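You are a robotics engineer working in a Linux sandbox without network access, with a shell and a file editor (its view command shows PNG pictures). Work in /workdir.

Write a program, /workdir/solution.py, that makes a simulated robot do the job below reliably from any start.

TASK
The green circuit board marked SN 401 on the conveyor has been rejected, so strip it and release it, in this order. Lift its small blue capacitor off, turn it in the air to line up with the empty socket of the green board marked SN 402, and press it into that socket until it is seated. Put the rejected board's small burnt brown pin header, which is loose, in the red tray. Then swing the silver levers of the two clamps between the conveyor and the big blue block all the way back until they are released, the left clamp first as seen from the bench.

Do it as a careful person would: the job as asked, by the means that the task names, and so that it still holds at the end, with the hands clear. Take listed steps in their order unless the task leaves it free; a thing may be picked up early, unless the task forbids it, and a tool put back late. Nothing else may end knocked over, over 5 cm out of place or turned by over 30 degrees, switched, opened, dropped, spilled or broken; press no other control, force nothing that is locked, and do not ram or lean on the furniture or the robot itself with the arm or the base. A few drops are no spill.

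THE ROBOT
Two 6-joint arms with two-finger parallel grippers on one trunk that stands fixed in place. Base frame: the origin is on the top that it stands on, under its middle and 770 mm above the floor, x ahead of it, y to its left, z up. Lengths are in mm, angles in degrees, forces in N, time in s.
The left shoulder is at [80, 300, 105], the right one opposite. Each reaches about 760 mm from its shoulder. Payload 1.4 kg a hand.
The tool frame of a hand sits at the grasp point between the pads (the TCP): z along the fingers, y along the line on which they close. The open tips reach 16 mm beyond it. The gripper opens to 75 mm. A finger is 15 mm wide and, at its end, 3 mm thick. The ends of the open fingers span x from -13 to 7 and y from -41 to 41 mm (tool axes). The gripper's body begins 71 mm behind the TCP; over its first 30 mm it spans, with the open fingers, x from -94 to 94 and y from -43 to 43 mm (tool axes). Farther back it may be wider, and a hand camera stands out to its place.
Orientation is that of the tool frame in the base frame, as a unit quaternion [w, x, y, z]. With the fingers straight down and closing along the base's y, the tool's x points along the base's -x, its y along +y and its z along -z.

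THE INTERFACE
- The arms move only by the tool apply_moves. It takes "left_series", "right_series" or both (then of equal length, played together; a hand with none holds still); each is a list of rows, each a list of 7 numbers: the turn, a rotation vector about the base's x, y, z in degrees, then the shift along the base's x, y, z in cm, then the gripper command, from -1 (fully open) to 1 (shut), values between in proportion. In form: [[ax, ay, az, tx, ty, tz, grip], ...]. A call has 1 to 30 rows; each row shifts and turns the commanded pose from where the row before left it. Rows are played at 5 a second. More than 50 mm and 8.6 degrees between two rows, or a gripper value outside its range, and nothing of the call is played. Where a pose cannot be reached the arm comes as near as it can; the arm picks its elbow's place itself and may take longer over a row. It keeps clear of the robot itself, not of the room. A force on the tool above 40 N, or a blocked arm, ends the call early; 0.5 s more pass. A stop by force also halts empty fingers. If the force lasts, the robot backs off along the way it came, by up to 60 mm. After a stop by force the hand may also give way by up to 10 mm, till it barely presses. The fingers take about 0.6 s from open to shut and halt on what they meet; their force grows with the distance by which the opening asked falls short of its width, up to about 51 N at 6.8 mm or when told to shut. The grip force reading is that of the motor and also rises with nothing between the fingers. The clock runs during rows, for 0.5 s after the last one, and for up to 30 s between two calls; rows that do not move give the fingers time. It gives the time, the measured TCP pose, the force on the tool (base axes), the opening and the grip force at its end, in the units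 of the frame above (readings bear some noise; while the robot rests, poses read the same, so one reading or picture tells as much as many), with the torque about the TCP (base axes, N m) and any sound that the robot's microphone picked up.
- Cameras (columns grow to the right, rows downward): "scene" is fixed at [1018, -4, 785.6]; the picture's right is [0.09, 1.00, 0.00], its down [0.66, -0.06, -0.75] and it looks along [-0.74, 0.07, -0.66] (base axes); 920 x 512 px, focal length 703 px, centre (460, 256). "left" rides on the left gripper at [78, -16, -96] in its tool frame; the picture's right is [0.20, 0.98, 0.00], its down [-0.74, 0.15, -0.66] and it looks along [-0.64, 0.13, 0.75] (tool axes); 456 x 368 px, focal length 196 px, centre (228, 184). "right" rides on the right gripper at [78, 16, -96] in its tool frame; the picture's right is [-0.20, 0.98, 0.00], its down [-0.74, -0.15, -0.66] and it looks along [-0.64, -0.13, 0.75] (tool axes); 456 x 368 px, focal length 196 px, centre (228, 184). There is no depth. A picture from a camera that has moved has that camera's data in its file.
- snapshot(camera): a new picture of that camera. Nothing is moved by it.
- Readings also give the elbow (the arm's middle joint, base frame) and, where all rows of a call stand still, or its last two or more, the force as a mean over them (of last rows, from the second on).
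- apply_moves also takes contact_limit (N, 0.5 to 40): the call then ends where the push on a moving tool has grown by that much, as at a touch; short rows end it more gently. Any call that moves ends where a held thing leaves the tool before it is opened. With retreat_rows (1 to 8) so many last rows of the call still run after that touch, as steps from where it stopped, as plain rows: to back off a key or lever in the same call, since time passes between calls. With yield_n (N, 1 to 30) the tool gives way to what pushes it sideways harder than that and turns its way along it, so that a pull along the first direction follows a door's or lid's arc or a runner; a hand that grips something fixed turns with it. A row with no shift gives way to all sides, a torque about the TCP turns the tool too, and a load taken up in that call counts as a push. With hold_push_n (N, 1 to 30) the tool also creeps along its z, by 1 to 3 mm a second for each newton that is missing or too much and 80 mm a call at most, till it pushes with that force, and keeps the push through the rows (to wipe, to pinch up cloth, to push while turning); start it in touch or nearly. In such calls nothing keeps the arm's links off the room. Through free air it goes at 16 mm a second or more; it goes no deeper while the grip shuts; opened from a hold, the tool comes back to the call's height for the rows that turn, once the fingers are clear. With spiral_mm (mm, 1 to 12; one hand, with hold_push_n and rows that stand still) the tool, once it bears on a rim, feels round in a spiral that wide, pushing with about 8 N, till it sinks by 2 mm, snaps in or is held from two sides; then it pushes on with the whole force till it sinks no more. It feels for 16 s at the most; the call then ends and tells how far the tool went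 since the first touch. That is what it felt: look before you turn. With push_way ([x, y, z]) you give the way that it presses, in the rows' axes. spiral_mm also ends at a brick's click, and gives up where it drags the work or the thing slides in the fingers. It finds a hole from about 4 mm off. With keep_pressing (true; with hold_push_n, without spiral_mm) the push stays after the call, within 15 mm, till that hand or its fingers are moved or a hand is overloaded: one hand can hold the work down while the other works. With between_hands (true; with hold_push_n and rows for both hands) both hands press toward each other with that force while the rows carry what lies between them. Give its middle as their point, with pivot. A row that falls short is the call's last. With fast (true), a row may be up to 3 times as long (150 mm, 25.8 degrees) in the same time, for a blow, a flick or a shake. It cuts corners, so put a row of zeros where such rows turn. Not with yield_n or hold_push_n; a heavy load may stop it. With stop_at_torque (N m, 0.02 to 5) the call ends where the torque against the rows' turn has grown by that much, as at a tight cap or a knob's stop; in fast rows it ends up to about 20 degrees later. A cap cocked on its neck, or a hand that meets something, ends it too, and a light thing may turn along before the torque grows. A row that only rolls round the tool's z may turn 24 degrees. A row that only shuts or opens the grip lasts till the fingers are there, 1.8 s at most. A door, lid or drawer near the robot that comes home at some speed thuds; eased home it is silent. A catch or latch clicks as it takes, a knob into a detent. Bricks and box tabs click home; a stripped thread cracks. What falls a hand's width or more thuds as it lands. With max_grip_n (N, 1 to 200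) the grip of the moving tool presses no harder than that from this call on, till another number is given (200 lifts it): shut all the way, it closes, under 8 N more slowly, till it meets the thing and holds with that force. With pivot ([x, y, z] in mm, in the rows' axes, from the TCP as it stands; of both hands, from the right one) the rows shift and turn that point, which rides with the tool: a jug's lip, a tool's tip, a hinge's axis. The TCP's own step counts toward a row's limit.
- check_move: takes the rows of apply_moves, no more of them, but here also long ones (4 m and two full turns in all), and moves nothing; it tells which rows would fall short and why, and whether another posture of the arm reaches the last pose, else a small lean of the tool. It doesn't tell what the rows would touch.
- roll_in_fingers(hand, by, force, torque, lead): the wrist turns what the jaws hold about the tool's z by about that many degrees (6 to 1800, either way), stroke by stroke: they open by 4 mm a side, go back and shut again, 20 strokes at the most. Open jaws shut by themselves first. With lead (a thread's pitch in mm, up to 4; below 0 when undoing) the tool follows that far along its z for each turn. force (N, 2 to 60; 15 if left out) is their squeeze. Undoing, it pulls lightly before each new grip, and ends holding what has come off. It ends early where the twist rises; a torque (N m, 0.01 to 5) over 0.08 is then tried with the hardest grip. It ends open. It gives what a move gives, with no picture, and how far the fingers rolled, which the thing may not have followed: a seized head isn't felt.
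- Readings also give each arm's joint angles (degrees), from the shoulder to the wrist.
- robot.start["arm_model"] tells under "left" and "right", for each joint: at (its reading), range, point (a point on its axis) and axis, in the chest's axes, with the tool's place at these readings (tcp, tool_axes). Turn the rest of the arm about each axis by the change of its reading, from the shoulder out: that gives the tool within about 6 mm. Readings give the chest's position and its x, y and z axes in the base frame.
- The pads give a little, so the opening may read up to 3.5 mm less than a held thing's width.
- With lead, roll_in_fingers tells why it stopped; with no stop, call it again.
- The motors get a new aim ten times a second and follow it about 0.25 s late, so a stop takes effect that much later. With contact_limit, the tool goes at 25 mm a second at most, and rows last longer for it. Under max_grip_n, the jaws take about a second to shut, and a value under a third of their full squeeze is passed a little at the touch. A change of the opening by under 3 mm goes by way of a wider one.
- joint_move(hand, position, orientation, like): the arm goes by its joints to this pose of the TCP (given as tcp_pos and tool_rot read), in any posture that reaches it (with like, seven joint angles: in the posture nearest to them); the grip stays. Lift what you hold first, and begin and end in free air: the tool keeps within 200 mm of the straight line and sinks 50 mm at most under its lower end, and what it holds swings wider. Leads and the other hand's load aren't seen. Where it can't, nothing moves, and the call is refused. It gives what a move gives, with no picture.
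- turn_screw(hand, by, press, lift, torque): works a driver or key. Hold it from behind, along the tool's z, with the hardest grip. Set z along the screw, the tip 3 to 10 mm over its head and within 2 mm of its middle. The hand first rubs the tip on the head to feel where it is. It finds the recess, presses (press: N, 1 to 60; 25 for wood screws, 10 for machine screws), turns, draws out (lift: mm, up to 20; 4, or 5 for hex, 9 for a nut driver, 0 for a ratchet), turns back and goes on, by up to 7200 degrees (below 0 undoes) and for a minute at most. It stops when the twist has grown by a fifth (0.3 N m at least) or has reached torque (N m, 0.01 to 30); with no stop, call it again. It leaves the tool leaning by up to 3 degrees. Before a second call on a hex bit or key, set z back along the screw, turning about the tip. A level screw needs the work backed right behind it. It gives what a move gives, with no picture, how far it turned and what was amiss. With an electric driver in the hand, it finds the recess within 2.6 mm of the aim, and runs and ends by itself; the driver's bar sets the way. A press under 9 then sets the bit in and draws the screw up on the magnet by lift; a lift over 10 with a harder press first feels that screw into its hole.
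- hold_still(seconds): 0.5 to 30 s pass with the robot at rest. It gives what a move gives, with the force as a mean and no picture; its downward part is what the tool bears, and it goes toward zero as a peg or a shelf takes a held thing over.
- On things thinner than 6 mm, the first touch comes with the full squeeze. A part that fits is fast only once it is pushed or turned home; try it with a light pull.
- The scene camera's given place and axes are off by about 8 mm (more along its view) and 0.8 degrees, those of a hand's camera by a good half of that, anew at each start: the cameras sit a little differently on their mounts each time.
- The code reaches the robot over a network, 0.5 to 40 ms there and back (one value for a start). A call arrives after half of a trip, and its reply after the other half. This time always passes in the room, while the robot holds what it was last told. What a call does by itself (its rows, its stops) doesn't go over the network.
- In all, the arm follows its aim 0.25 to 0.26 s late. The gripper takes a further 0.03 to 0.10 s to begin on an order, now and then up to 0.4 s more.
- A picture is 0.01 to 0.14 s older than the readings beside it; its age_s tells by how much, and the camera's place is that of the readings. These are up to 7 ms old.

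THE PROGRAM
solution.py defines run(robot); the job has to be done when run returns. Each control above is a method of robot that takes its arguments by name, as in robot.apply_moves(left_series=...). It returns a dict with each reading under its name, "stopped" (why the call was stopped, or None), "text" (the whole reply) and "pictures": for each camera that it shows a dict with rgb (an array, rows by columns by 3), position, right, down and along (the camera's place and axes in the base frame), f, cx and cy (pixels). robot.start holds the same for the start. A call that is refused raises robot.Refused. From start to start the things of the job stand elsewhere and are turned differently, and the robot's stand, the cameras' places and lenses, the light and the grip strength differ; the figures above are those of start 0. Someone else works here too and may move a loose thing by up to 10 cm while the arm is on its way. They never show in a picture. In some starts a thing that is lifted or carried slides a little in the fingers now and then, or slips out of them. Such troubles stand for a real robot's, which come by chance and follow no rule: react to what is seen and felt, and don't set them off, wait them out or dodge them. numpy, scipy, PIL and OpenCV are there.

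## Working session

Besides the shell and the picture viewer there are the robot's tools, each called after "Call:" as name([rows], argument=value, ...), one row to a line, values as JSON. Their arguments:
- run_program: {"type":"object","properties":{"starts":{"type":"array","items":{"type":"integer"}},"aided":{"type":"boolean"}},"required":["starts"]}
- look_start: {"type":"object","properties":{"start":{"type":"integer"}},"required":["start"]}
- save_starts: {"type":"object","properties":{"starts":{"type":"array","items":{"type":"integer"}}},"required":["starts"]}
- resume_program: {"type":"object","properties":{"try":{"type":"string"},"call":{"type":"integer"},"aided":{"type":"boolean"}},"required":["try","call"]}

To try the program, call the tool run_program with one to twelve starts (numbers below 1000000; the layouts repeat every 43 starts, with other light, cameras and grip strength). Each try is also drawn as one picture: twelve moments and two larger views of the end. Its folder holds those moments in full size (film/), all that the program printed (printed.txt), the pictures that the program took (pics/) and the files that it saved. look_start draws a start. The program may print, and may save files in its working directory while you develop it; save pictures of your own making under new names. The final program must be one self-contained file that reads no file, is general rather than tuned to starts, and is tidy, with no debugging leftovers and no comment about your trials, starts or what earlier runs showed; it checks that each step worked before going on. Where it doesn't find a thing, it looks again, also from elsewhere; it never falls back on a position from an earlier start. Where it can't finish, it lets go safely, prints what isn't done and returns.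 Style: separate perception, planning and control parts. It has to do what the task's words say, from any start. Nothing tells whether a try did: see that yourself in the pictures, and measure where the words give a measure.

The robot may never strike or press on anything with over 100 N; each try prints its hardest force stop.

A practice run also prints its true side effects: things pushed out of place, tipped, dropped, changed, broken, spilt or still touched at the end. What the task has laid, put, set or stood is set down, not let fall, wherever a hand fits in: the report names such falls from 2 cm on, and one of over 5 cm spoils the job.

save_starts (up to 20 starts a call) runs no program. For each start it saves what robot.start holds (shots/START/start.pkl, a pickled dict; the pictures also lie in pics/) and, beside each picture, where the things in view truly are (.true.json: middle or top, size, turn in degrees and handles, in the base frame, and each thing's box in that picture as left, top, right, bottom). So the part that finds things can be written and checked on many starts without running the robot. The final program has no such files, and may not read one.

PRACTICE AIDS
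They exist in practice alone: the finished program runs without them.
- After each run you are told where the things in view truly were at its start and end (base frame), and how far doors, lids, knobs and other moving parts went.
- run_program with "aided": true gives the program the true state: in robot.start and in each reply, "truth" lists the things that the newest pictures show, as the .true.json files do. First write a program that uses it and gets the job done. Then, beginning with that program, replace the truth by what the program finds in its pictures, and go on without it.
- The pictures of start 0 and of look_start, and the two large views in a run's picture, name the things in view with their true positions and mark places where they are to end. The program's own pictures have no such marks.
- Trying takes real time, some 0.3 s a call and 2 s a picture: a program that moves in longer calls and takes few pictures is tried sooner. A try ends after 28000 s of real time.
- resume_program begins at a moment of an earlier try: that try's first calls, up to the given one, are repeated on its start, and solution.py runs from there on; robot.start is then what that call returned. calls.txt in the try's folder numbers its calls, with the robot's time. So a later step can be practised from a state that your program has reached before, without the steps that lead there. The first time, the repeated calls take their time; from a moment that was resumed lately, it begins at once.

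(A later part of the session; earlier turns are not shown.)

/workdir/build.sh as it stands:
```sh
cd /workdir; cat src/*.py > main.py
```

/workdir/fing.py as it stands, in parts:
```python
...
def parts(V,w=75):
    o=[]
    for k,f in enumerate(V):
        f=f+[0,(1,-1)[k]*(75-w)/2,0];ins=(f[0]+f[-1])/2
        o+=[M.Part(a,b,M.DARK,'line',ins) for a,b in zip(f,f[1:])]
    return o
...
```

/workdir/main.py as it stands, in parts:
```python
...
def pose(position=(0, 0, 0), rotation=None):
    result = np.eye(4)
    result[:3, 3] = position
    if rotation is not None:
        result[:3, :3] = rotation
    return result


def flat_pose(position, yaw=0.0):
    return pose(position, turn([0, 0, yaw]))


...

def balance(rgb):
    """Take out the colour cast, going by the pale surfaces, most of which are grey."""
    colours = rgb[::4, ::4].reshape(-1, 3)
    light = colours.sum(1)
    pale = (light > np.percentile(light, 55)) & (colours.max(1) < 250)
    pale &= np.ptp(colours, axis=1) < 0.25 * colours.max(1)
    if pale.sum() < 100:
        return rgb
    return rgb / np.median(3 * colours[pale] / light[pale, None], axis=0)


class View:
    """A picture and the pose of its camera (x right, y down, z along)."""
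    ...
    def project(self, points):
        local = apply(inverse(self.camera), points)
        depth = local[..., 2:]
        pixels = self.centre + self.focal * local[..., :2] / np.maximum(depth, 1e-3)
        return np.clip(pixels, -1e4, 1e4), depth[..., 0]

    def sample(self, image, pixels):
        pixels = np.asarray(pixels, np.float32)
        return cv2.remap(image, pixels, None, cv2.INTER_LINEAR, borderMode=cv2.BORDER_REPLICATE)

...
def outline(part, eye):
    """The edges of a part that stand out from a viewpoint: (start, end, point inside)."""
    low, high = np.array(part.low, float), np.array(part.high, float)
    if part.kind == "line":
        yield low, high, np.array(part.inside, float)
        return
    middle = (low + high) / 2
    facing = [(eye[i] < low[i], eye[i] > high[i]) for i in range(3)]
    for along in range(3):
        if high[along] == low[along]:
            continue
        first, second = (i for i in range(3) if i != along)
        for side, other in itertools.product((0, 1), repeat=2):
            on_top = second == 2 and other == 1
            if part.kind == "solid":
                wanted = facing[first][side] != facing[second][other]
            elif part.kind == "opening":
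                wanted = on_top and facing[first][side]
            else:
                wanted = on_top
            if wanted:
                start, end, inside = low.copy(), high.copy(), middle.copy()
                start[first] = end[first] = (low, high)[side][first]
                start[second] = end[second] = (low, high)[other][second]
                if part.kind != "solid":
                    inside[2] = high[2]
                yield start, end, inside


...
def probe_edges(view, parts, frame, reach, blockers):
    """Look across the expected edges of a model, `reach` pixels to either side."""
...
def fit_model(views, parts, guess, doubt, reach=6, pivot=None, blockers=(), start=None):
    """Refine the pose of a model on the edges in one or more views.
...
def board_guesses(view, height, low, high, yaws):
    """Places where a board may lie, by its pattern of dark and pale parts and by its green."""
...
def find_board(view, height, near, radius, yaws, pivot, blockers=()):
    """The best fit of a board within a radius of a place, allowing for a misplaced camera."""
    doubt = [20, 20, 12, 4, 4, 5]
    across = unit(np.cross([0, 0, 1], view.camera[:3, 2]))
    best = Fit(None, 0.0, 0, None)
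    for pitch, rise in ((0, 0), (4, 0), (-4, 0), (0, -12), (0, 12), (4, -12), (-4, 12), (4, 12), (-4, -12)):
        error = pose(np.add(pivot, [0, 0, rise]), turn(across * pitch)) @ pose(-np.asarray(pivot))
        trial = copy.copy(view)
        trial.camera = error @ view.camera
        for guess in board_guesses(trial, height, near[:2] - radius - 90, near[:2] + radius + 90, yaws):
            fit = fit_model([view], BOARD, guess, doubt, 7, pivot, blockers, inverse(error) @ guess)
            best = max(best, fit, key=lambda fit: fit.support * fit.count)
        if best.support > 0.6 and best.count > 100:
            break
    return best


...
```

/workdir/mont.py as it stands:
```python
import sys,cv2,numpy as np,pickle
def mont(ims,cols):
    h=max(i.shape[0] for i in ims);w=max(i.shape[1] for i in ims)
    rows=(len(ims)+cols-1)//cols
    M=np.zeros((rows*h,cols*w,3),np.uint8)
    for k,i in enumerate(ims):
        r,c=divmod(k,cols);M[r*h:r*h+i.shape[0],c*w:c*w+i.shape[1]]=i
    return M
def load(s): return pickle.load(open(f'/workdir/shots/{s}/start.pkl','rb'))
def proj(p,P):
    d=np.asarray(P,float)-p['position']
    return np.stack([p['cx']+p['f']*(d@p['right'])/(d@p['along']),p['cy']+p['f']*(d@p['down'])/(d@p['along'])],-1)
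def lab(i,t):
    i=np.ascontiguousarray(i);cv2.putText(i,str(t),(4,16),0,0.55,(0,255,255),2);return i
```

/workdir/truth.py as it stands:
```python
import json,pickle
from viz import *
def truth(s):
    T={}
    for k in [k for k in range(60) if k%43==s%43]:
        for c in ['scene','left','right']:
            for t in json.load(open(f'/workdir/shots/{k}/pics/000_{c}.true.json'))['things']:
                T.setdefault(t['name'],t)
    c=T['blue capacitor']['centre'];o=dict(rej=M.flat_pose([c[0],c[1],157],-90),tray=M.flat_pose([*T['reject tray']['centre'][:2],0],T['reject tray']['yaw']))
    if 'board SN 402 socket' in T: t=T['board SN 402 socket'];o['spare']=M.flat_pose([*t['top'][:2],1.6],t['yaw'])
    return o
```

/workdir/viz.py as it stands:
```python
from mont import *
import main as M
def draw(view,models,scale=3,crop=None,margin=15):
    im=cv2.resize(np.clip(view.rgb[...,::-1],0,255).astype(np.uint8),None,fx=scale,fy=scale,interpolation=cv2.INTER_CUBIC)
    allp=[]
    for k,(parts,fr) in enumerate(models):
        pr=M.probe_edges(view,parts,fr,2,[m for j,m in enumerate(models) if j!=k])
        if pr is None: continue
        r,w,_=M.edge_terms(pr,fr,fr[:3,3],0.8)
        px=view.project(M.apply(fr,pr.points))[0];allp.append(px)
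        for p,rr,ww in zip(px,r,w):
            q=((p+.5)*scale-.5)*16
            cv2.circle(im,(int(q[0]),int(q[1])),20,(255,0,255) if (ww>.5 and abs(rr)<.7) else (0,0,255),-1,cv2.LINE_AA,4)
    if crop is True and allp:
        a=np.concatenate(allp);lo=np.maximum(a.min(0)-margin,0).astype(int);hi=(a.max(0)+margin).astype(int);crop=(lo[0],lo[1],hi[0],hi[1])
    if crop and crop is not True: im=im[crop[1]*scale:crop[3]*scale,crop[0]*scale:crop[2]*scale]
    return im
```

```bash
cd /workdir && grep -v "^left\|^right\|^chest\|^time" runs/013_start3/printed.txt | tail -9 | cut -c1-150; grep -n "for z" -A3 runs/013_start3/solution.py | head -12
export OMP_NUM_THREADS=1; cat > t11.py <<'E'
from viz import *
L=pickle.load(open('runs/015_start9/log.pkl','rb'));L3=pickle.load(open('runs/013_start3/log.pkl','rb'))
ims=[]
for e in (L[4],L[5],L[7],L3[11]):
    v=e[2];B=e[5]
    if e[0]=='rej': C=B@M.flat_pose([0,0,17],42)
    else: C=B@M.pose([0,0,24])
    c=v.project(C[:3,3])[0].astype(int)
    im=np.clip(v.rgb[c[1]-50:c[1]+45,c[0]-40:c[0]+40,::-1]*1.2,0,255).astype(np.uint8)
    ims.append(cv2.resize(im,None,fx=5,fy=5,interpolation=cv2.INTER_CUBIC)[::-1,::-1])
cv2.imwrite('v/m.png',mont(ims,4))
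E
python t11.py
```

```text
7 None [-1.5 -0.9  7.1] [0.1 0.4 0.1] [1.1 0.  1.6] 17.6 None
5 None [-0.7 -0.3  6.3] [0.2 0.  0.2] [-1.4  1.9  4. ] 17.6 None
3 None [ 0.1 -0.   3.8] [ 0.1 -0.   0.2] [-0.8  0.1  3.4] 17.6 None
1 None [ 0.5 -0.   3.4] [ 0.2 -0.2  0.1] [-0.1  0.1  4.3] 17.6 None
-1 None [ 0.8 -0.1  1.2] [ 0.2 -0.5  0.2] [-0.2  0.1  2.2] 17.6 None
-3 None [1.2 0.1 0.3] [ 0.1 -0.6  0.2] [-1.1  2.   7.6] 17.6 None
-6 None [ 6.4 -0.1  0.3] [ 0.1 -1.8  0.3] [-2.2  2.9 12.3] 17.6 None
-9 None [9.  0.  0.3] [ 0.1 -2.5  0.2] [-2.2  2.6 13.5] 17.6 None
spare 0.87 458 moved [ 2.3 -1.6  0.4] [-0.  -0.2 -0.3] z 1.9 [-0.2 -0.2] [-0.  -0.1  2.2  1.5 -0.  -0.2  0.   0.   3.5]
32:    for z in (40,20,10):
33-        h.glide(over(z))
34-        v,W=x.sight(h,'spare',False,[(CAPACITOR,h.tool@held)],'over')
35-        f=fit_model([v],CAPACITOR,h.tool@held,[3,3,3,3,3,3],4);print('held',f.support,f.count,f.spread,(inverse(h.tool@held)@f.pose)[:3,3],turn_of(inverse(h.tool@held)@f.pose))
--
37:    for z in (7,5,3,1,-1,-3,-6,-9):
38-        st=h.glide(over(z),speed=15);c=inverse(over(0)@held)@h.tool@held
39-        print(z,st,c[:3,3],turn_of(c),h.force,h.opening,h.reply.get('sound'))
40-    print(h.reply['text']);x.look(h,'pressed')
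```

View /workdir/v/m.png

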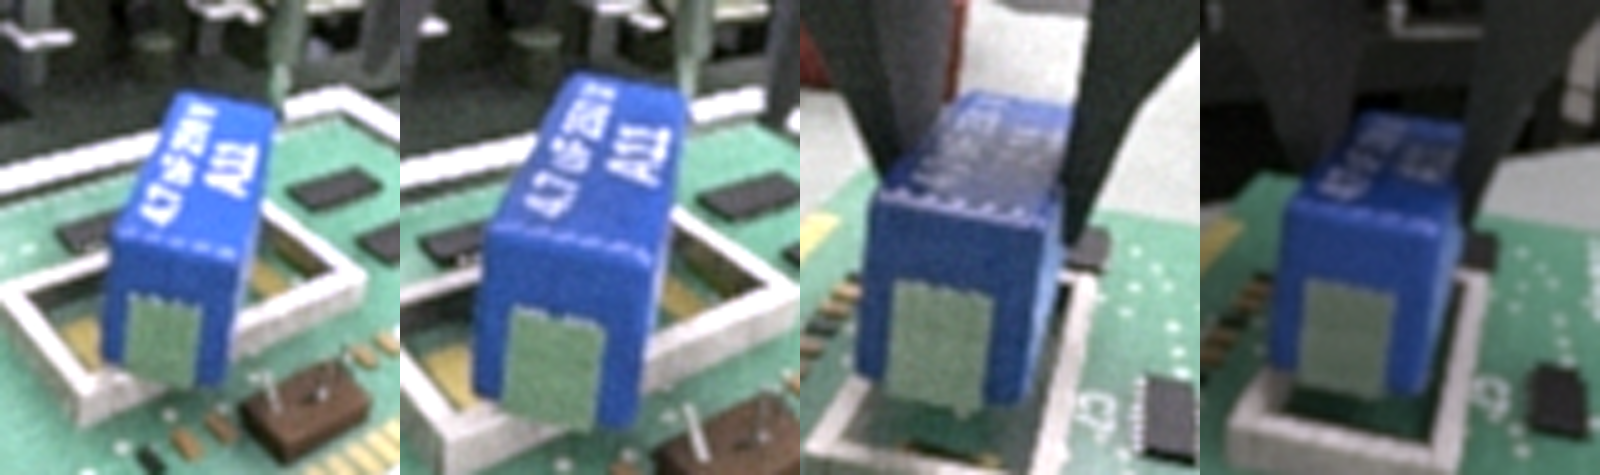

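```bash
cd /workdir && mkdir -p old && cp -r src old/src1 && cp main.py old/main1.py && cat > src/a_geometry.py <<'E'
"""Strips the rejected board SN 401 and releases its clamps.

The capacitor goes into the socket of SN 402, the burnt header into the red tray, and then
the left and the right clamp lever are swung back. Models of the things are fitted to the
pictures, and each sighting of a board also corrects the arm's own errors.

Poses are 4 x 4 matrices, lengths are in mm, angles in degrees.
"""
import copy
import itertools
from collections import namedtuple
from dataclasses import dataclass

import cv2
import numpy as np
from scipy.optimize import least_squares
from scipy.spatial.transform import Rotation

# ======================================================================================
# Geometry
# ======================================================================================


def turn(vector):
    """Rotation matrix of a rotation vector."""
    return Rotation.from_rotvec(np.radians(vector)).as_matrix()


def turn_of(matrix):
    """Rotation vector of a rotation matrix."""
    return np.degrees(Rotation.from_matrix(matrix[:3, :3]).as_rotvec())


def pose(position=(0, 0, 0), rotation=None):
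    result = np.eye(4)
    result[:3, 3] = position
    if rotation is not None:
        result[:3, :3] = rotation
    return result


def flat_pose(position, yaw=0.0):
    return pose(position, turn([0, 0, yaw]))


def raised(frame, height):
    return pose([0, 0, height]) @ frame


def inverse(frame):
    return np.linalg.inv(frame)


def apply(frame, points):
    return np.asarray(points, float) @ frame[:3, :3].T + frame[:3, 3]


def bearing(vector):
    return float(np.degrees(np.arctan2(vector[1], vector[0])))


def yaw_of(frame):
    return bearing(frame[:3, 0])


def wrap(angle, period=360.0):
    return (angle + period / 2) % period - period / 2


def unit(vectors):
    return vectors / np.maximum(np.linalg.norm(vectors, axis=-1, keepdims=True), 1e-9)


def blend(first, second, share):
    """The pose that lies a share of the way from one pose to another."""
    rotation = turn(share * turn_of(second @ inverse(first))) @ first[:3, :3]
    return pose(first[:3, 3] + share * (second - first)[:3, 3], rotation)


def apart(first, second):
    """How far two poses differ, a degree counting as a millimetre."""
    return np.linalg.norm(np.r_[(second - first)[:3, 3], turn_of(second @ inverse(first))])
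E
cat > src/b_models.py <<'E'


# ======================================================================================
# Models: the shapes and colours of the things
# ======================================================================================

# A part is a box, a line or a rod in its thing's frame. Its cue is the mix of red, green and
# blue that is higher inside its outline than outside.
Part = namedtuple("Part", "low high cue kind inside", defaults=[None, "solid", None])
DARK, PALE = (-0.1, -0.7, -0.2), (0.8, 0.0, 0.2)
GREEN, BLUE, RED, GOLD = (-1.0, 1.0, 0.0), (0.0, -1.0, 1.0), (1.0, -1.0, 0.0), (1.0, 0.0, -0.6)


def block(x, y, length, width, height, cue=None, kind="solid", foot=0.0):
    return Part((x - length / 2, y - width / 2, foot), (x + length / 2, y + width / 2, foot + height),
                cue, kind)


def corners_of(part):
    return np.array(list(itertools.product(*zip(part.low, part.high))), float)


def tint(rgb, cue):
    """How strongly a colour shows, whatever the brightness."""
    return rgb @ np.array(cue, np.float32) / (rgb.max(-1) + 25)


def is_blue(rgb):
    return (tint(rgb, (-0.5, -0.5, 1)) > 0.2) & (tint(rgb, BLUE) > 0.12)


def is_red(rgb):
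    return tint(rgb, (1, -0.6, -0.4)) > 0.27


def is_brown(rgb):
    redness = tint(rgb, RED)
    return (redness > 0.04) & (redness < 0.36) & (tint(rgb, (1, 0, -1)) > 0.09) & (rgb[..., 1] < 105)


@dataclass(eq=False)
class Thing:
    """Something to look for. Its first part is its body; a stance is a way to rest on a surface."""
    name: str
    parts: list
    colour: object = None
    stances: tuple = (np.eye(4),)

    @property
    def corners(self):
        return corners_of(self.parts[0])


BOARD_THICKNESS, SOCKET_HEIGHT, CONVEYOR_HEIGHT, TRAY_FLOOR = 1.6, 6.0, 157.0, 3.0
BOARD = [
    block(0, 0, 158, 82, BOARD_THICKNESS, GREEN, foot=-BOARD_THICKNESS),
    block(0, 0, 58, 27, SOCKET_HEIGHT, PALE),
    block(0, 0, 52, 21, SOCKET_HEIGHT, (-0.8, 0, -0.2), "opening"),
    block(-52, 4, 20, 20, 2, DARK),
    block(-50, -22, 16, 6.7, 2, DARK),
    block(0, 26, 18, 7, 2, DARK),
    block(52.2, 16, 21.8, 8.8, 2, DARK),
    block(52.2, -4, 21.8, 8.8, 2, DARK),
    block(50.9, -28, 44.8, 13.5, 0, PALE, "print"),
    block(-15.3, -38, 64.8, 5.6, 0, GOLD, "print"),
]
REJECTED = Thing("the board SN 401", BOARD)
SPARE = Thing("the board SN 402", BOARD)
TRAY = Thing("the red tray", [block(0, 0, 160, 110, 32, RED)], is_red)
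HEADER = Thing("the burnt pin header", [block(0, 0, 18, 10, 6, DARK, foot=-3)], is_brown, (pose([0, 0, 3]),))
SEAT = pose([0, 0, 11])
CAPACITOR = Thing(
    "the capacitor",
    [block(0, 0, 49, 18.5, 21.4, BLUE, foot=-10.7)]
    + [block(end, 0, 1, 11, 13, (0, 1, -1), foot=-11) for end in (-24.5, 24.5)],
    is_blue, (SEAT, raised(SEAT, SOCKET_HEIGHT)))

# The station's frame lies on the rejected board, with x pointing away from the bench. A clamp
# turns about its pivot there, from CLAMPED down to zero, which is released.
STATION = flat_pose((0, 0, 0), 90)
PIVOTS = {"left": (93, 52, 45.5), "right": (93, -75, 43.5)}
CLAMPED = 58.0
ROD = turn([0, 0, -CLAMPED]) @ [0.87, 0, 0.49]
LEVER = [Part(6 * ROD, 25 * ROD, PALE, "rod", 3.5), Part((-4, 8, -5), (4, 52, -0.5), PALE),
         Part((-12.2, 40, -5), (4, 52, -0.5), PALE)]
E
python - <<'E'
import re
s=open('/workdir/src/c_fit.py').read()
s=s.replace('''

def balance(rgb):''','''

# ======================================================================================
# Perception
# ======================================================================================

FAINT_EDGE = 6.0


def balance(rgb):''',1)
s=s.replace('''    def sample(self, image, pixels):''','''    def ground(self, pixel, height):
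        """Where the ray through a pixel meets a level plane; far away if it points above it."""
        ray = self.camera[:3, :3] @ np.r_[(pixel - self.centre) / self.focal, 1]
        return self.camera[:3, 3] + ray * (self.camera[2, 3] - height) / max(-ray[2], 1e-3)

    def within(self, frame):
        """The same view with its camera given in another frame."""
        view = copy.copy(self)
        view.camera = inverse(frame) @ self.camera
        return view

    def sample(self, image, pixels):''',1)
s=s.replace('''    middle = (low + high) / 2
    facing''','''    middle = (low + high) / 2
    if part.kind == "rod":
        flank = part.inside * unit(np.cross(high - low, middle - eye))
        yield from ((low + side, high + side, middle) for side in (flank, -flank))
        return
    facing''',1)
open('/workdir/src/c_fit.py','w').write(s)
s=open('/workdir/src/d_search.py').read()
s=re.sub(r'def tint\(rgb, cue\):.*?\n\n\n','',s,flags=re.S,count=1)
s=s.replace('''        trial = copy.copy(view)
        trial.camera = error @ view.camera
        for guess in board_guesses(trial, height, near[:2] - radius - 90, near[:2] + radius + 90, yaws):''','''        trial = view.within(inverse(error))
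        for guess in board_guesses(trial, height, near[:2] - radius - 90, near[:2] + radius + 90, yaws):''')
open('/workdir/src/d_search.py','w').write(s)
E
cat > src/f_shapes.py <<'E'


Match = namedtuple("Match", "pose overlap shown")


class Blob:
    """A patch of one colour in a view, filled out to its hull, to lay silhouettes over."""

    def __init__(self, view, contour):
        self.view = view
        left, top, width, height = cv2.boundingRect(contour)
        margin = 4 + int(0.7 * max(width, height))
        self.corner = np.maximum([left - margin, top - margin], 0)
        self.usable = view.usable[self.corner[1]:top + height + margin, self.corner[0]:left + width + margin]
        self.mask = self.fill(contour[:, 0])
        self.area = cv2.countNonZero(self.mask)
        self.middle = self.middle_of(self.mask)

    def fill(self, pixels):
        hull = cv2.convexHull(np.rint((pixels - self.corner) * 16).astype(np.int32))
        return cv2.fillConvexPoly(np.zeros_like(self.usable), hull, 1, shift=4) & self.usable

    def middle_of(self, mask):
        moments = cv2.moments(mask, True)
        return self.corner + np.array([moments["m10"], moments["m01"]]) / max(moments["m00"], 1)

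    def silhouette(self, corners, frame):
        return self.fill(self.view.project(apply(frame, corners))[0])

    def overlap(self, corners, frame):
        drawn = self.silhouette(corners, frame)
        return cv2.countNonZero(drawn & self.mask) / max(cv2.countNonZero(drawn | self.mask), 1)

    def centred(self, corners, frame):
        """A pose shifted on its level so that its silhouette is centred on the blob."""
        height = apply(frame, corners)[:, 2].mean()
        middle = self.view.ground(self.middle, height)
        frame = pose(middle - apply(frame, corners).mean(0)) @ frame
        for _ in range(2):
            drawn = self.silhouette(corners, frame)
            if drawn.any():
                frame = pose(middle - self.view.ground(self.middle_of(drawn), height)) @ frame
        return frame

    def improve(self, corners, frame):
        """Shift and turn a pose on its level for as long as the overlap grows."""
        best = self.overlap(corners, frame)
        for step in np.array([8, 4, 2, 1]) * np.ptp(corners[:, 0]) / 100:
            angle = 100 * step / np.ptp(corners[:, 0])
            moves = [flat_pose((sign * step * x, sign * step * y, 0), sign * angle * z)
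                     for x, y, z in np.eye(3) for sign in (1, -1)]
            for _ in range(6):
                trials = [pose(frame[:3, 3]) @ move @ pose(-frame[:3, 3]) @ frame for move in moves]
                overlaps = [self.overlap(corners, trial) for trial in trials]
                if max(overlaps) <= best:
                    break
                best, frame = max(overlaps), trials[int(np.argmax(overlaps))]
        pixels = self.view.project(apply(frame, corners))[0].astype(np.float32)
        return Match(frame, best, self.area / max(cv2.contourArea(cv2.convexHull(pixels)), 1))


def find_shape(view, thing, level, near, radius):
    """The best match of a thing's coloured silhouette, resting on a level near a place."""
    mask = thing.colour(cv2.GaussianBlur(view.rgb, (0, 0), 0.7)).astype(np.uint8) & view.usable
    mask = cv2.morphologyEx(mask, cv2.MORPH_CLOSE, np.ones((3, 3), np.uint8))
    mask = cv2.morphologyEx(mask, cv2.MORPH_OPEN, np.ones((3, 3), np.uint8))
    corners, best = thing.corners, Match(None, 0.0, 0.0)
    for contour in cv2.findContours(mask, cv2.RETR_EXTERNAL, cv2.CHAIN_APPROX_SIMPLE)[0]:
        blob = Blob(view, contour)
        place = view.ground(blob.middle, level + np.ptp(corners[:, 2]) / 2)
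        expected = np.prod(np.ptp(corners, axis=0)[:2]) * (view.focal / view.project(place)[1]) ** 2
        if np.linalg.norm((place - near)[:2]) > radius or not 0.2 < blob.area / expected < 4:
            continue
        for stance in thing.stances:
            starts = [blob.centred(corners, flat_pose((0, 0, level), yaw) @ stance)
                      for yaw in range(0, 180, 15)]
            starts.sort(key=lambda start: -blob.overlap(corners, start))
            best = max(best, *(blob.improve(corners, start) for start in starts[:2]),
                       key=lambda match: match.overlap)
    return best


def find_lever(views, station, clamp):
    """The best fit of a clamp's lever and arm, at whatever angle they stand."""
    fits = [fit_model(views, LEVER, station @ flat_pose(PIVOTS[clamp], swing), [2, 2, 1.5, 0.5, 0.5, 8], 5)
            for swing in np.linspace(0, CLAMPED, 7)]
    return max(fits, key=lambda fit: fit.support)
E
mkdir -p later && mv src/p_hand.py src/l_room.py later/ && sh build.sh && export OMP_NUM_THREADS=1 && cat > t12.py <<'E'
from truth import *
import time
np.set_printoptions(precision=1,suppress=True,linewidth=150)
R=pickle.load(open('rej_scene.pkl','rb'));rows=[]
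for s in range(60):
    v=M.View(load(s)['pictures']['scene']);T=truth(s);t=time.time()
    a=M.unit(R[s][:3,3]-v.camera[:3,3]);b=M.unit(T['rej'][:3,3]-v.camera[:3,3])
    S=R[s]@M.STATION
    c=M.find_shape(v,M.CAPACITOR,R[s][2,3],R[s][:3,3],100);ce=M.inverse(S)@c.pose if c.pose is not None else np.eye(4)
    L=[M.find_lever([v],S,k) for k in M.PIVOTS]
    v.camera[:3,:3]=M.turn(np.degrees(np.cross(a,b)))@v.camera[:3,:3]
    m=M.find_shape(v,M.TRAY,0,np.array([200,0,0]),700)
    e=(m.pose-T['tray'])[:2,3] if m.pose is not None else None
    if m.overlap<.85 or np.linalg.norm(e)>10: print(s,'tray %.2f %.2f'%m[1:],e,round(M.wrap(M.yaw_of(m.pose)-M.yaw_of(T['tray']),180)) if e is not None else '')
    rows.append([c.overlap,*ce[:3,3],M.wrap(M.yaw_of(ce)+48,180)]+[x for f in L for x in (f.support,M.yaw_of(M.inverse(S)@f.pose),*(M.inverse(S)@f.pose)[:3,3])]+[time.time()-t])
rows=np.array(rows);np.set_printoptions(precision=2)
for f in (np.min,np.median,np.max): print(f(rows,0))
E
python t12.py
```

```text
5 tray 0.75 0.77 [-15.7   2.4] 1
8 tray 0.94 0.97 [-15.5   6.8] 0
14 tray 0.72 0.74 [ 9.2 17.5] 0
22 tray 0.88 0.91 [-12.4   2.2] 0
24 tray 0.37 0.38 [-66.   52.6] -6
25 tray 0.84 0.85 [-1.3 11.9] 1
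26 tray 0.80 0.82 [-6.4 -1. ] -3
28 tray 0.84 0.86 [-2.6 -3.4] -4
35 tray 0.63 0.64 [-6.5 -5.6] 3
37 tray 0.56 0.60 [-54.   18.4] -36
38 tray 0.45 0.46 [-2.9 34.5] -38
39 tray 0.80 0.81 [-3.6  3.7] 2
50 tray 0.59 0.61 [-46.1   1.6] 46
52 tray 0.61 0.63 [ 3.2 24.7] -14
53 tray 0.98 1.01 [-7.8 -7.1] 1
54 tray 0.78 0.80 [ 3.7 20.7] 1
56 tray 0.67 0.74 [-27.4   7.2] 19
58 tray 0.79 0.81 [-4.7 -1.6] -3
[  0.86  -7.66  -5.92  10.86  -2.38   0.41  -1.58  90.4   50.91  45.16   0.38  -0.07  89.84 -77.03  41.28   0.47]
[  0.93  -3.72   2.29  11.03   0.23   0.55  57.98  92.9   52.27  45.61   0.52  59.14  92.21 -75.44  43.81   0.57]
[  0.98   4.44   9.25  17.03   3.78   0.72  60.22  94.79  54.16  46.67   0.82  60.96  94.78 -68.48  45.3    0.96]
```

```bash
cd /workdir && export OMP_NUM_THREADS=1 && python - <<'E'
s=open('/workdir/src/f_shapes.py').read()
s=s[:s.index('def find_lever')]+'''def find_lever(view, station, clamp):
    """The best fit of a clamp's arm and its gleaming lever, at whatever angle they stand."""

    def merit(fit):
        pixels = view.project(apply(fit.pose, np.outer(np.linspace(8, 23, 8), ROD)))[0]
        gleam = view.sample(view.rgb, pixels[None]).min(-1)
        return fit.support * np.mean((gleam / 255) ** 2)

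    return max((fit_model([view], LEVER, station @ flat_pose(PIVOTS[clamp], swing), [2, 2, 1.5, 0.5, 0.5, 8], 5)
                for swing in np.linspace(0, CLAMPED, 7)), key=merit)
'''
open('/workdir/src/f_shapes.py','w').write(s)
E
sh build.sh; sed -i 's/find_lever(\[v\]/find_lever(v/; s/^    if m.overlap<.85.*$//' t12.py; python t12.py; cat > t13.py <<'E'
from viz import *
np.set_printoptions(precision=1,suppress=True,linewidth=150)
ims=[]
for run,idx in (('017_start9',[2,3,4,8,9,10,14,15]),('015_start9',[3,9]),('013_start3',[3]),('014_start4',[3])):
    L=pickle.load(open(f'runs/{run}/log.pkl','rb'));B=None
    for i,e in enumerate(L):
        if len(e)>5 and e[5][2,3]>100: B=e[5]
        if i not in idx: continue
        v=e[2];S=B@M.STATION;line=f'{run} {i}';ms=[]
        for k in M.PIVOTS:
            f=M.find_lever(v,S,k);r=M.inverse(S@M.pose(M.PIVOTS[k]))@f.pose
            line+=f' | {k} {f.support:.2f} {f.count} {M.yaw_of(r):.1f} {r[:3,3]}';ms.append((M.LEVER,f.pose))
        print(line);ims.append(lab(draw(v,ms,2,(88,60,368,230))[::-1,::-1],i))
cv2.imwrite('v/m.png',mont(ims,3))
E
python t13.py
```

```text
[  0.86  -7.66  -5.92  10.86  -2.38   0.39  54.93  90.4   50.91  45.25   0.25  38.44  90.25 -77.17  42.88   0.5 ]
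[  0.93  -3.72   2.29  11.03   0.23   0.55  58.2   92.91  52.27  45.61   0.52  59.24  92.42 -75.46  43.79   0.76]
[  0.98   4.44   9.25  17.03   3.78   0.72  60.22  94.79  54.3   46.67   0.82  60.96  94.78 -73.69  45.2    1.63]
017_start9 2 | left 0.44 17 61.5 [2.3 0.8 1.9] | right 0.63 19 59.0 [ 1.7 -0.7  2.7]
017_start9 3 | left 0.53 46 59.0 [ 6.4 -4.5  0.4] | right 0.71 24 61.9 [-0.3 -5.   4. ]
017_start9 4 | left 0.34 40 51.8 [ 1.  -2.8  3.4] | right 0.31 22 45.6 [-3.2 -5.3  1.6]
017_start9 8 | left 0.57 53 -2.8 [-4.7  2.8  1. ] | right 0.37 28 44.6 [-3.9 -3.1 -0.2]
017_start9 9 | left 0.59 43 11.0 [-3.5  2.1 -4.1] | right 0.45 37 9.8 [ 1.9  0.7 -1.7]
017_start9 10 | left 0.78 40 9.0 [ 3.4 -2.2  1.2] | right 0.62 63 4.1 [-0.6  3.2 -1.4]
017_start9 14 | left 0.76 29 -4.3 [ 0.5 -0.1 -0.3] | right 0.47 45 -1.2 [-3.6  3.5 -0.9]
017_start9 15 | left 0.52 29 -14.7 [-1.4 -0.7  1. ] | right 0.45 20 13.2 [-3.9 -2.7 -2.8]
015_start9 3 | left 0.37 17 50.2 [-0.5  0.4 -1.4] | right 0.55 17 58.3 [ 1.7 -1.1  2.4]
015_start9 9 | left 1.00 3 57.8 [ 0. -0. -0.] | right 0.75 3 27.1 [-0.1 -0.  -0.1]
013_start3 3 | left 0.53 23 58.5 [1.  0.4 0.8] | right 0.67 20 58.3 [ 1.5 -0.8  2.4]
014_start4 3 | left 0.43 18 52.7 [-1.3  1.5 -2.1] | right 0.38 10 58.5 [ 0.7 -0.6  1.1]
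```

View /workdir/v/m.png

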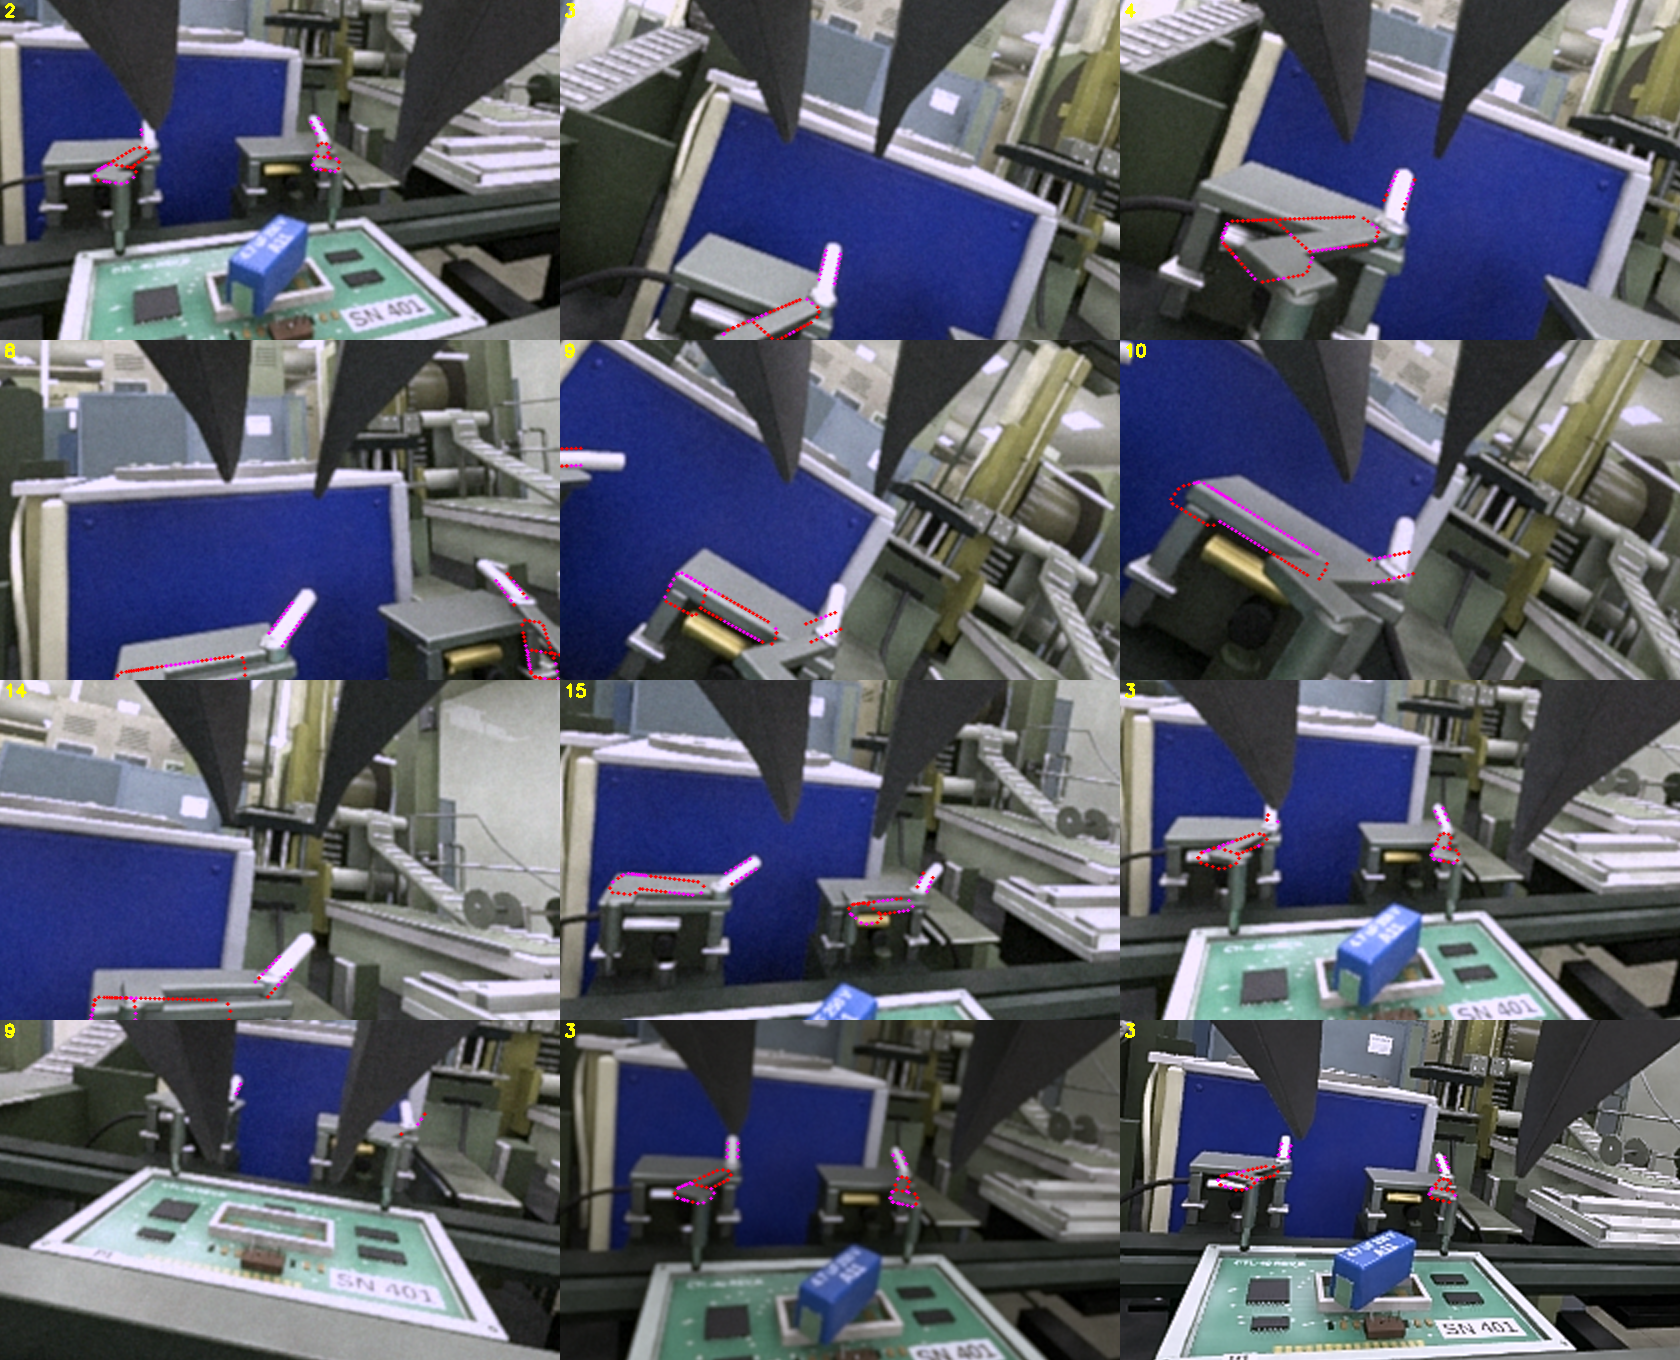

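```bash
cd /workdir && export OMP_NUM_THREADS=1 && python - <<'E'
s=open('/workdir/src/b_models.py').read()
s=s[:s.index('LEVER = ')]+'''LEVER = [Part(5 * ROD, 26 * ROD, PALE, "rod", 3.4)]
'''
open('/workdir/src/b_models.py','w').write(s)
s=open('/workdir/src/f_shapes.py').read()
s=s.replace("a clamp's arm and its gleaming lever, at whatever angle they stand","a clamp's gleaming lever, at whatever angle it stands").replace("[2, 2, 1.5, 0.5, 0.5, 8], 5","[2, 2, 1.5, 0.5, 0.5, 20], 5")
open('/workdir/src/f_shapes.py','w').write(s)
E
sh build.sh; python t12.py; python t13.py; cat > t14.py <<'E'
from viz import *
np.set_printoptions(precision=1,suppress=True,linewidth=150)
for run in ('015_start9','013_start3','014_start4'):
    L=pickle.load(open(f'runs/{run}/log.pkl','rb'))
    for i,e in enumerate(L):
        v=e[2]
        if e[0] in('rej','hdr') and len(e)>5:
            B=e[5];line=f'{run} {i}'
            for T,g,d in ((M.CAPACITOR,M.flat_pose([0,0,17],42),[2,2,.5,.5,.5,4]),(M.HEADER,M.pose([0,-29,3]),[2,2,.3,.5,.5,8])):
                if e[0]=='hdr' and T is M.CAPACITOR: continue
                w=v.within(B);m=M.find_shape(w,T,0,np.zeros(3),100)
                if m.pose is None: line+=' | none';continue
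                f=M.fit_model([w],T.parts,m.pose,d,4,blockers=[(M.BOARD,np.eye(4))])
                line+=f' | {m.overlap:.2f} {m.shown:.2f} {(m.pose-g)[:3,3]} {M.wrap(M.yaw_of(m.pose)-M.yaw_of(g),180):.0f} > {f.support:.2f} {(f.pose-g)[:3,3]} {M.wrap(M.yaw_of(f.pose)-M.yaw_of(g),180):.1f}'
            print(line)
        if e[0]=='tray':
            m=M.find_shape(v,M.TRAY,0,np.array([200,0,0]),700);h=M.find_shape(v,M.HEADER,3,m.pose[:3,3],100)
            print(run,i,'tray %.2f %.2f'%m[1:],m.pose[:3,3],round(M.yaw_of(m.pose)),'%.2f'%h.overlap,h.pose[:3,3] if h.pose is not None else '')
E
python t14.py
```

```text
[  0.86  -7.66  -5.92  10.86  -2.38   0.2   22.52  92.45  51.25  45.15   0.17 -19.95  91.56 -76.56  43.41   0.34]
[  0.93  -3.72   2.29  11.03   0.23   0.8   56.3   92.93  52.55  45.59   0.75  56.37  92.9  -74.97  43.61   0.47]
[  0.98   4.44   9.25  17.03   3.78   1.    60.87  93.44  53.4   46.08   1.    61.32  93.09 -73.82  44.6    0.74]
017_start9 2 | left 1.00 3 60.4 [ 0.   0.3 -0. ] | right 1.00 8 54.9 [-0.2 -0.6  0.2]
017_start9 3 | left 1.00 16 57.9 [-0.4 -3.8  0.4] | right 0.90 18 50.0 [-2.5 -4.2  1.3]
017_start9 4 | left 1.00 16 57.2 [-0.5 -4.5  0.2] | right 0.48 12 46.0 [-3.1 -4.8  2. ]
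017_start9 8 | left 1.00 18 -1.6 [-0.4 -0.2  0.1] | right 0.75 12 52.4 [-2.2 -3.5  1.8]
017_start9 9 | left 0.79 19 -1.6 [ 0.8 -1.  -1.2] | right 0.36 5 30.2 [-1.2 -2.8 -0.2]
017_start9 10 | left 0.82 28 7.1 [ 0.7 -0.  -0.5] | right 0.60 9 45.6 [-1.3 -5.2  0.1]
017_start9 14 | left 0.79 33 -9.1 [ 1.2  0.4 -0.1] | right 0.88 15 -4.8 [0.  0.4 0.3]
017_start9 15 | left 1.00 14 -3.6 [-0.9 -1.6 -0.9] | right 1.00 9 -5.5 [-1.2 -1.2 -0.5]
015_start9 3 | left 0.20 1 24.8 [0.1 0.5 0.2] | right 1.00 8 57.4 [-0.4 -1.3  0.4]
015_start9 9 | left 1.00 3 57.3 [ 0.  -0.1 -0. ] | right 0.75 3 26.3 [-0.  0.  0.]
013_start3 3 | left 1.00 8 56.2 [0. 1. 0.] | right 1.00 8 55.7 [-0.3 -0.9  0.3]
014_start4 3 | left 1.00 5 53.6 [0.  1.2 0.1] | right 1.00 6 57.7 [-0.2 -0.6  0.2]
015_start9 3 | 0.95 1.10 [ 0.2  1.1 -0. ] 1 > 0.97 [0.2 0.4 0. ] 0.8 | 0.62 0.68 [0.  0.5 0. ] -22 > 0.58 [-0.2 -0.4 -0. ] -10.3
015_start9 4 | 0.94 1.10 [1.3 0.7 0. ] -1 > 0.93 [ 0.6  0.3 -0. ] 0.8 | 0.62 0.67 [1.9 0.4 0. ] 16 > 0.61 [ 0.3 -0.4 -0.1] 5.8
015_start9 5 | 0.95 1.06 [ 0.8  0.4 -0. ] -1 > 0.93 [ 0.4  0.1 -0. ] 0.3 | 0.67 0.71 [ 0.5 -0.4  0. ] 16 > 0.54 [ 0.4 -0.2 -0.1] 7.2
015_start9 9 | 0.53 0.59 [-1.1  1.8  0. ] 7 > 1.00 [-0.3  0.1 -0.1] 3.3
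015_start9 10 | 0.67 0.73 [-0.6  1.4  0. ] 3 > 0.90 [ 0.3 -2.7 -0.2] 3.4
015_start9 11 | 0.55 0.60 [-0.4 -0.8  0. ] -45 > 0.43 [-0.8  1.9  0.3] -47.7
015_start9 12 | 0.62 0.69 [-1.9  1.   0. ] -51 > 0.39 [-0.9  2.4  0.2] -50.3
015_start9 13 | 0.60 0.66 [-1.6  2.8  0. ] -1 > 0.61 [-0.2  0.8 -0.2] -0.3
015_start9 14 | 0.51 0.61 [ 0.8 -2.8  0. ] 75 > 0.52 [0.2 1.3 0.4] 64.7
015_start9 17 tray 0.97 0.73 [ 226.8 -108.3    0. ] 163 0.58 [ 145.9 -129.4    6. ]
015_start9 18 tray 0.96 0.72 [ 227.  -108.3    0. ] 163 0.81 [ 235.  -111.4    6. ]
015_start9 19 tray 0.97 0.71 [ 225.8 -108.2    0. ] 163 0.87 [ 233.2 -111.6    6. ]
015_start9 20 tray 0.98 0.77 [ 226.9 -107.9    0. ] 163 0.85 [ 232.3 -109.7    6. ]
013_start3 3 | 0.94 1.08 [ 1.4  2.4 -0. ] 3 > 0.92 [ 0.3  0.7 -0.1] 0.8 | 0.56 0.62 [-0.2  0.9 -0. ] -24 > 0.58 [-0.1 -0.5 -0. ] -13.4
013_start3 4 | 0.95 1.10 [1.6 1.5 0. ] 0 > 0.90 [1.1 0.7 0. ] 0.4 | 0.57 0.63 [ 1.2 -0.6  0. ] 24 > 0.62 [ 0.2 -0.8 -0.1] 7.7
013_start3 5 | 0.96 1.07 [1.1 0.9 0. ] 0 > 0.90 [0.8 0.3 0.1] 0.2 | 0.63 0.69 [2.6 0.7 0. ] 14 > 0.56 [ 0.4 -0.6 -0.2] 4.3
013_start3 6 | 0.95 1.01 [ 0.7  0.8 -0. ] 0 > 0.90 [ 0.9  0.7 -0.1] 0.6 | 0.70 0.75 [ 1.5  0.3 -0. ] 13 > 0.69 [ 0.4 -0.4 -0.1] 7.2
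014_start4 3 | none | 0.60 0.67 [-0.3  0.8  0. ] -19 > 0.61 [-0.2 -0.2 -0. ] -9.3
014_start4 4 | 0.94 1.08 [1.4 0.9 0. ] -1 > 0.91 [ 0.9  0.5 -0. ] 0.2 | 0.68 0.73 [ 0.4 -0.5  0. ] 19 > 0.70 [ 0.2 -0.3 -0. ] 6.4
014_start4 5 | 0.96 1.06 [1.1 1.1 0. ] -1 > 0.88 [ 0.9  0.5 -0.1] 0.1 | 0.69 0.75 [1.7 0.3 0. ] 13 > 0.50 [ 0.4  0.3 -0.2] 3.4
```

```bash
cd /workdir && export OMP_NUM_THREADS=1 && cat > t15.py <<'E'
from viz import *
from scipy.optimize import minimize
np.set_printoptions(precision=2,suppress=True,linewidth=150)
H=[];C=[]
for run in ('015_start9','013_start3','014_start4'):
    L=pickle.load(open(f'runs/{run}/log.pkl','rb'))
    for i,e in enumerate(L):
        if e[0] in('rej','hdr') and len(e)>5 and i<13:
            H.append(e[2].within(e[5]))
            if e[0]=='rej': C.append(H[-1])
def score(views,parts,fr,w=1.):
    t=0
    for v in views:
        p=M.probe_edges(v,parts,fr,4,[(M.BOARD,np.eye(4))])
        if p is None: continue
        px=v.project(M.apply(fr,p.points))[0];g=p.offsets-np.sum(px*p.normals,1)[:,None]
        t+=(p.response*np.exp(-.5*(g/w)**2)).sum(1).mean()
    return -t/len(views)
r=minimize(lambda p:score(H,[M.block(0,0,p[0],p[1],p[2],M.DARK)],M.flat_pose([p[3],-29+p[4],0],p[5])),[17,8,5,0,0,0],method='Powell',options=dict(xtol=.02,ftol=1e-3));print(r.x,r.fun)
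def cap(p): return [M.block(0,0,p[0],p[1],p[2]-p[3],M.BLUE,foot=p[3])]+[M.block(e*(p[6]-.5),0,1,p[4],p[5]+11,(0,1,-1),foot=-11) for e in(-1,1)]
r=minimize(lambda p:score(C,cap(p),M.flat_pose([0,0,17],42)),[49,18.5,10.7,-10.7,11,2,25],method='Powell',options=dict(xtol=.02,ftol=1e-3));print(r.x,r.fun)
ims=[]
for v in (H[2],H[4],H[5],H[10],H[11],H[12]):
    c=v.project(np.array([0,-15.,8]))[0].astype(int);g=cv2.GaussianBlur(v.rgb,(0,0),.7)
    s=np.s_[max(c[1]-35,0):c[1]+35,c[0]-35:c[0]+35]
    im=cv2.resize(np.clip(v.rgb[s][...,::-1],0,255).astype(np.uint8),None,fx=6,fy=6,interpolation=cv2.INTER_CUBIC)
    for f,col in ((M.is_blue,(0,255,255)),(M.is_brown,(255,0,255))):
        m=cv2.resize(f(g)[s].astype(np.uint8),None,fx=6,fy=6,interpolation=cv2.INTER_NEAREST)
        cv2.drawContours(im,cv2.findContours(m,cv2.RETR_LIST,cv2.CHAIN_APPROX_SIMPLE)[0],-1,col,1)
    ims.append(im[::-1,::-1])
cv2.imwrite('v/m.png',mont(ims,3))
E
python t15.py
```

```text
[17.32  9.93  4.54 -0.02 -0.22  0.26] -2.3387338115378857
[ 48.07  18.28  11.08 -10.32   9.88   1.38  25.11] -2.8070761204714683
```

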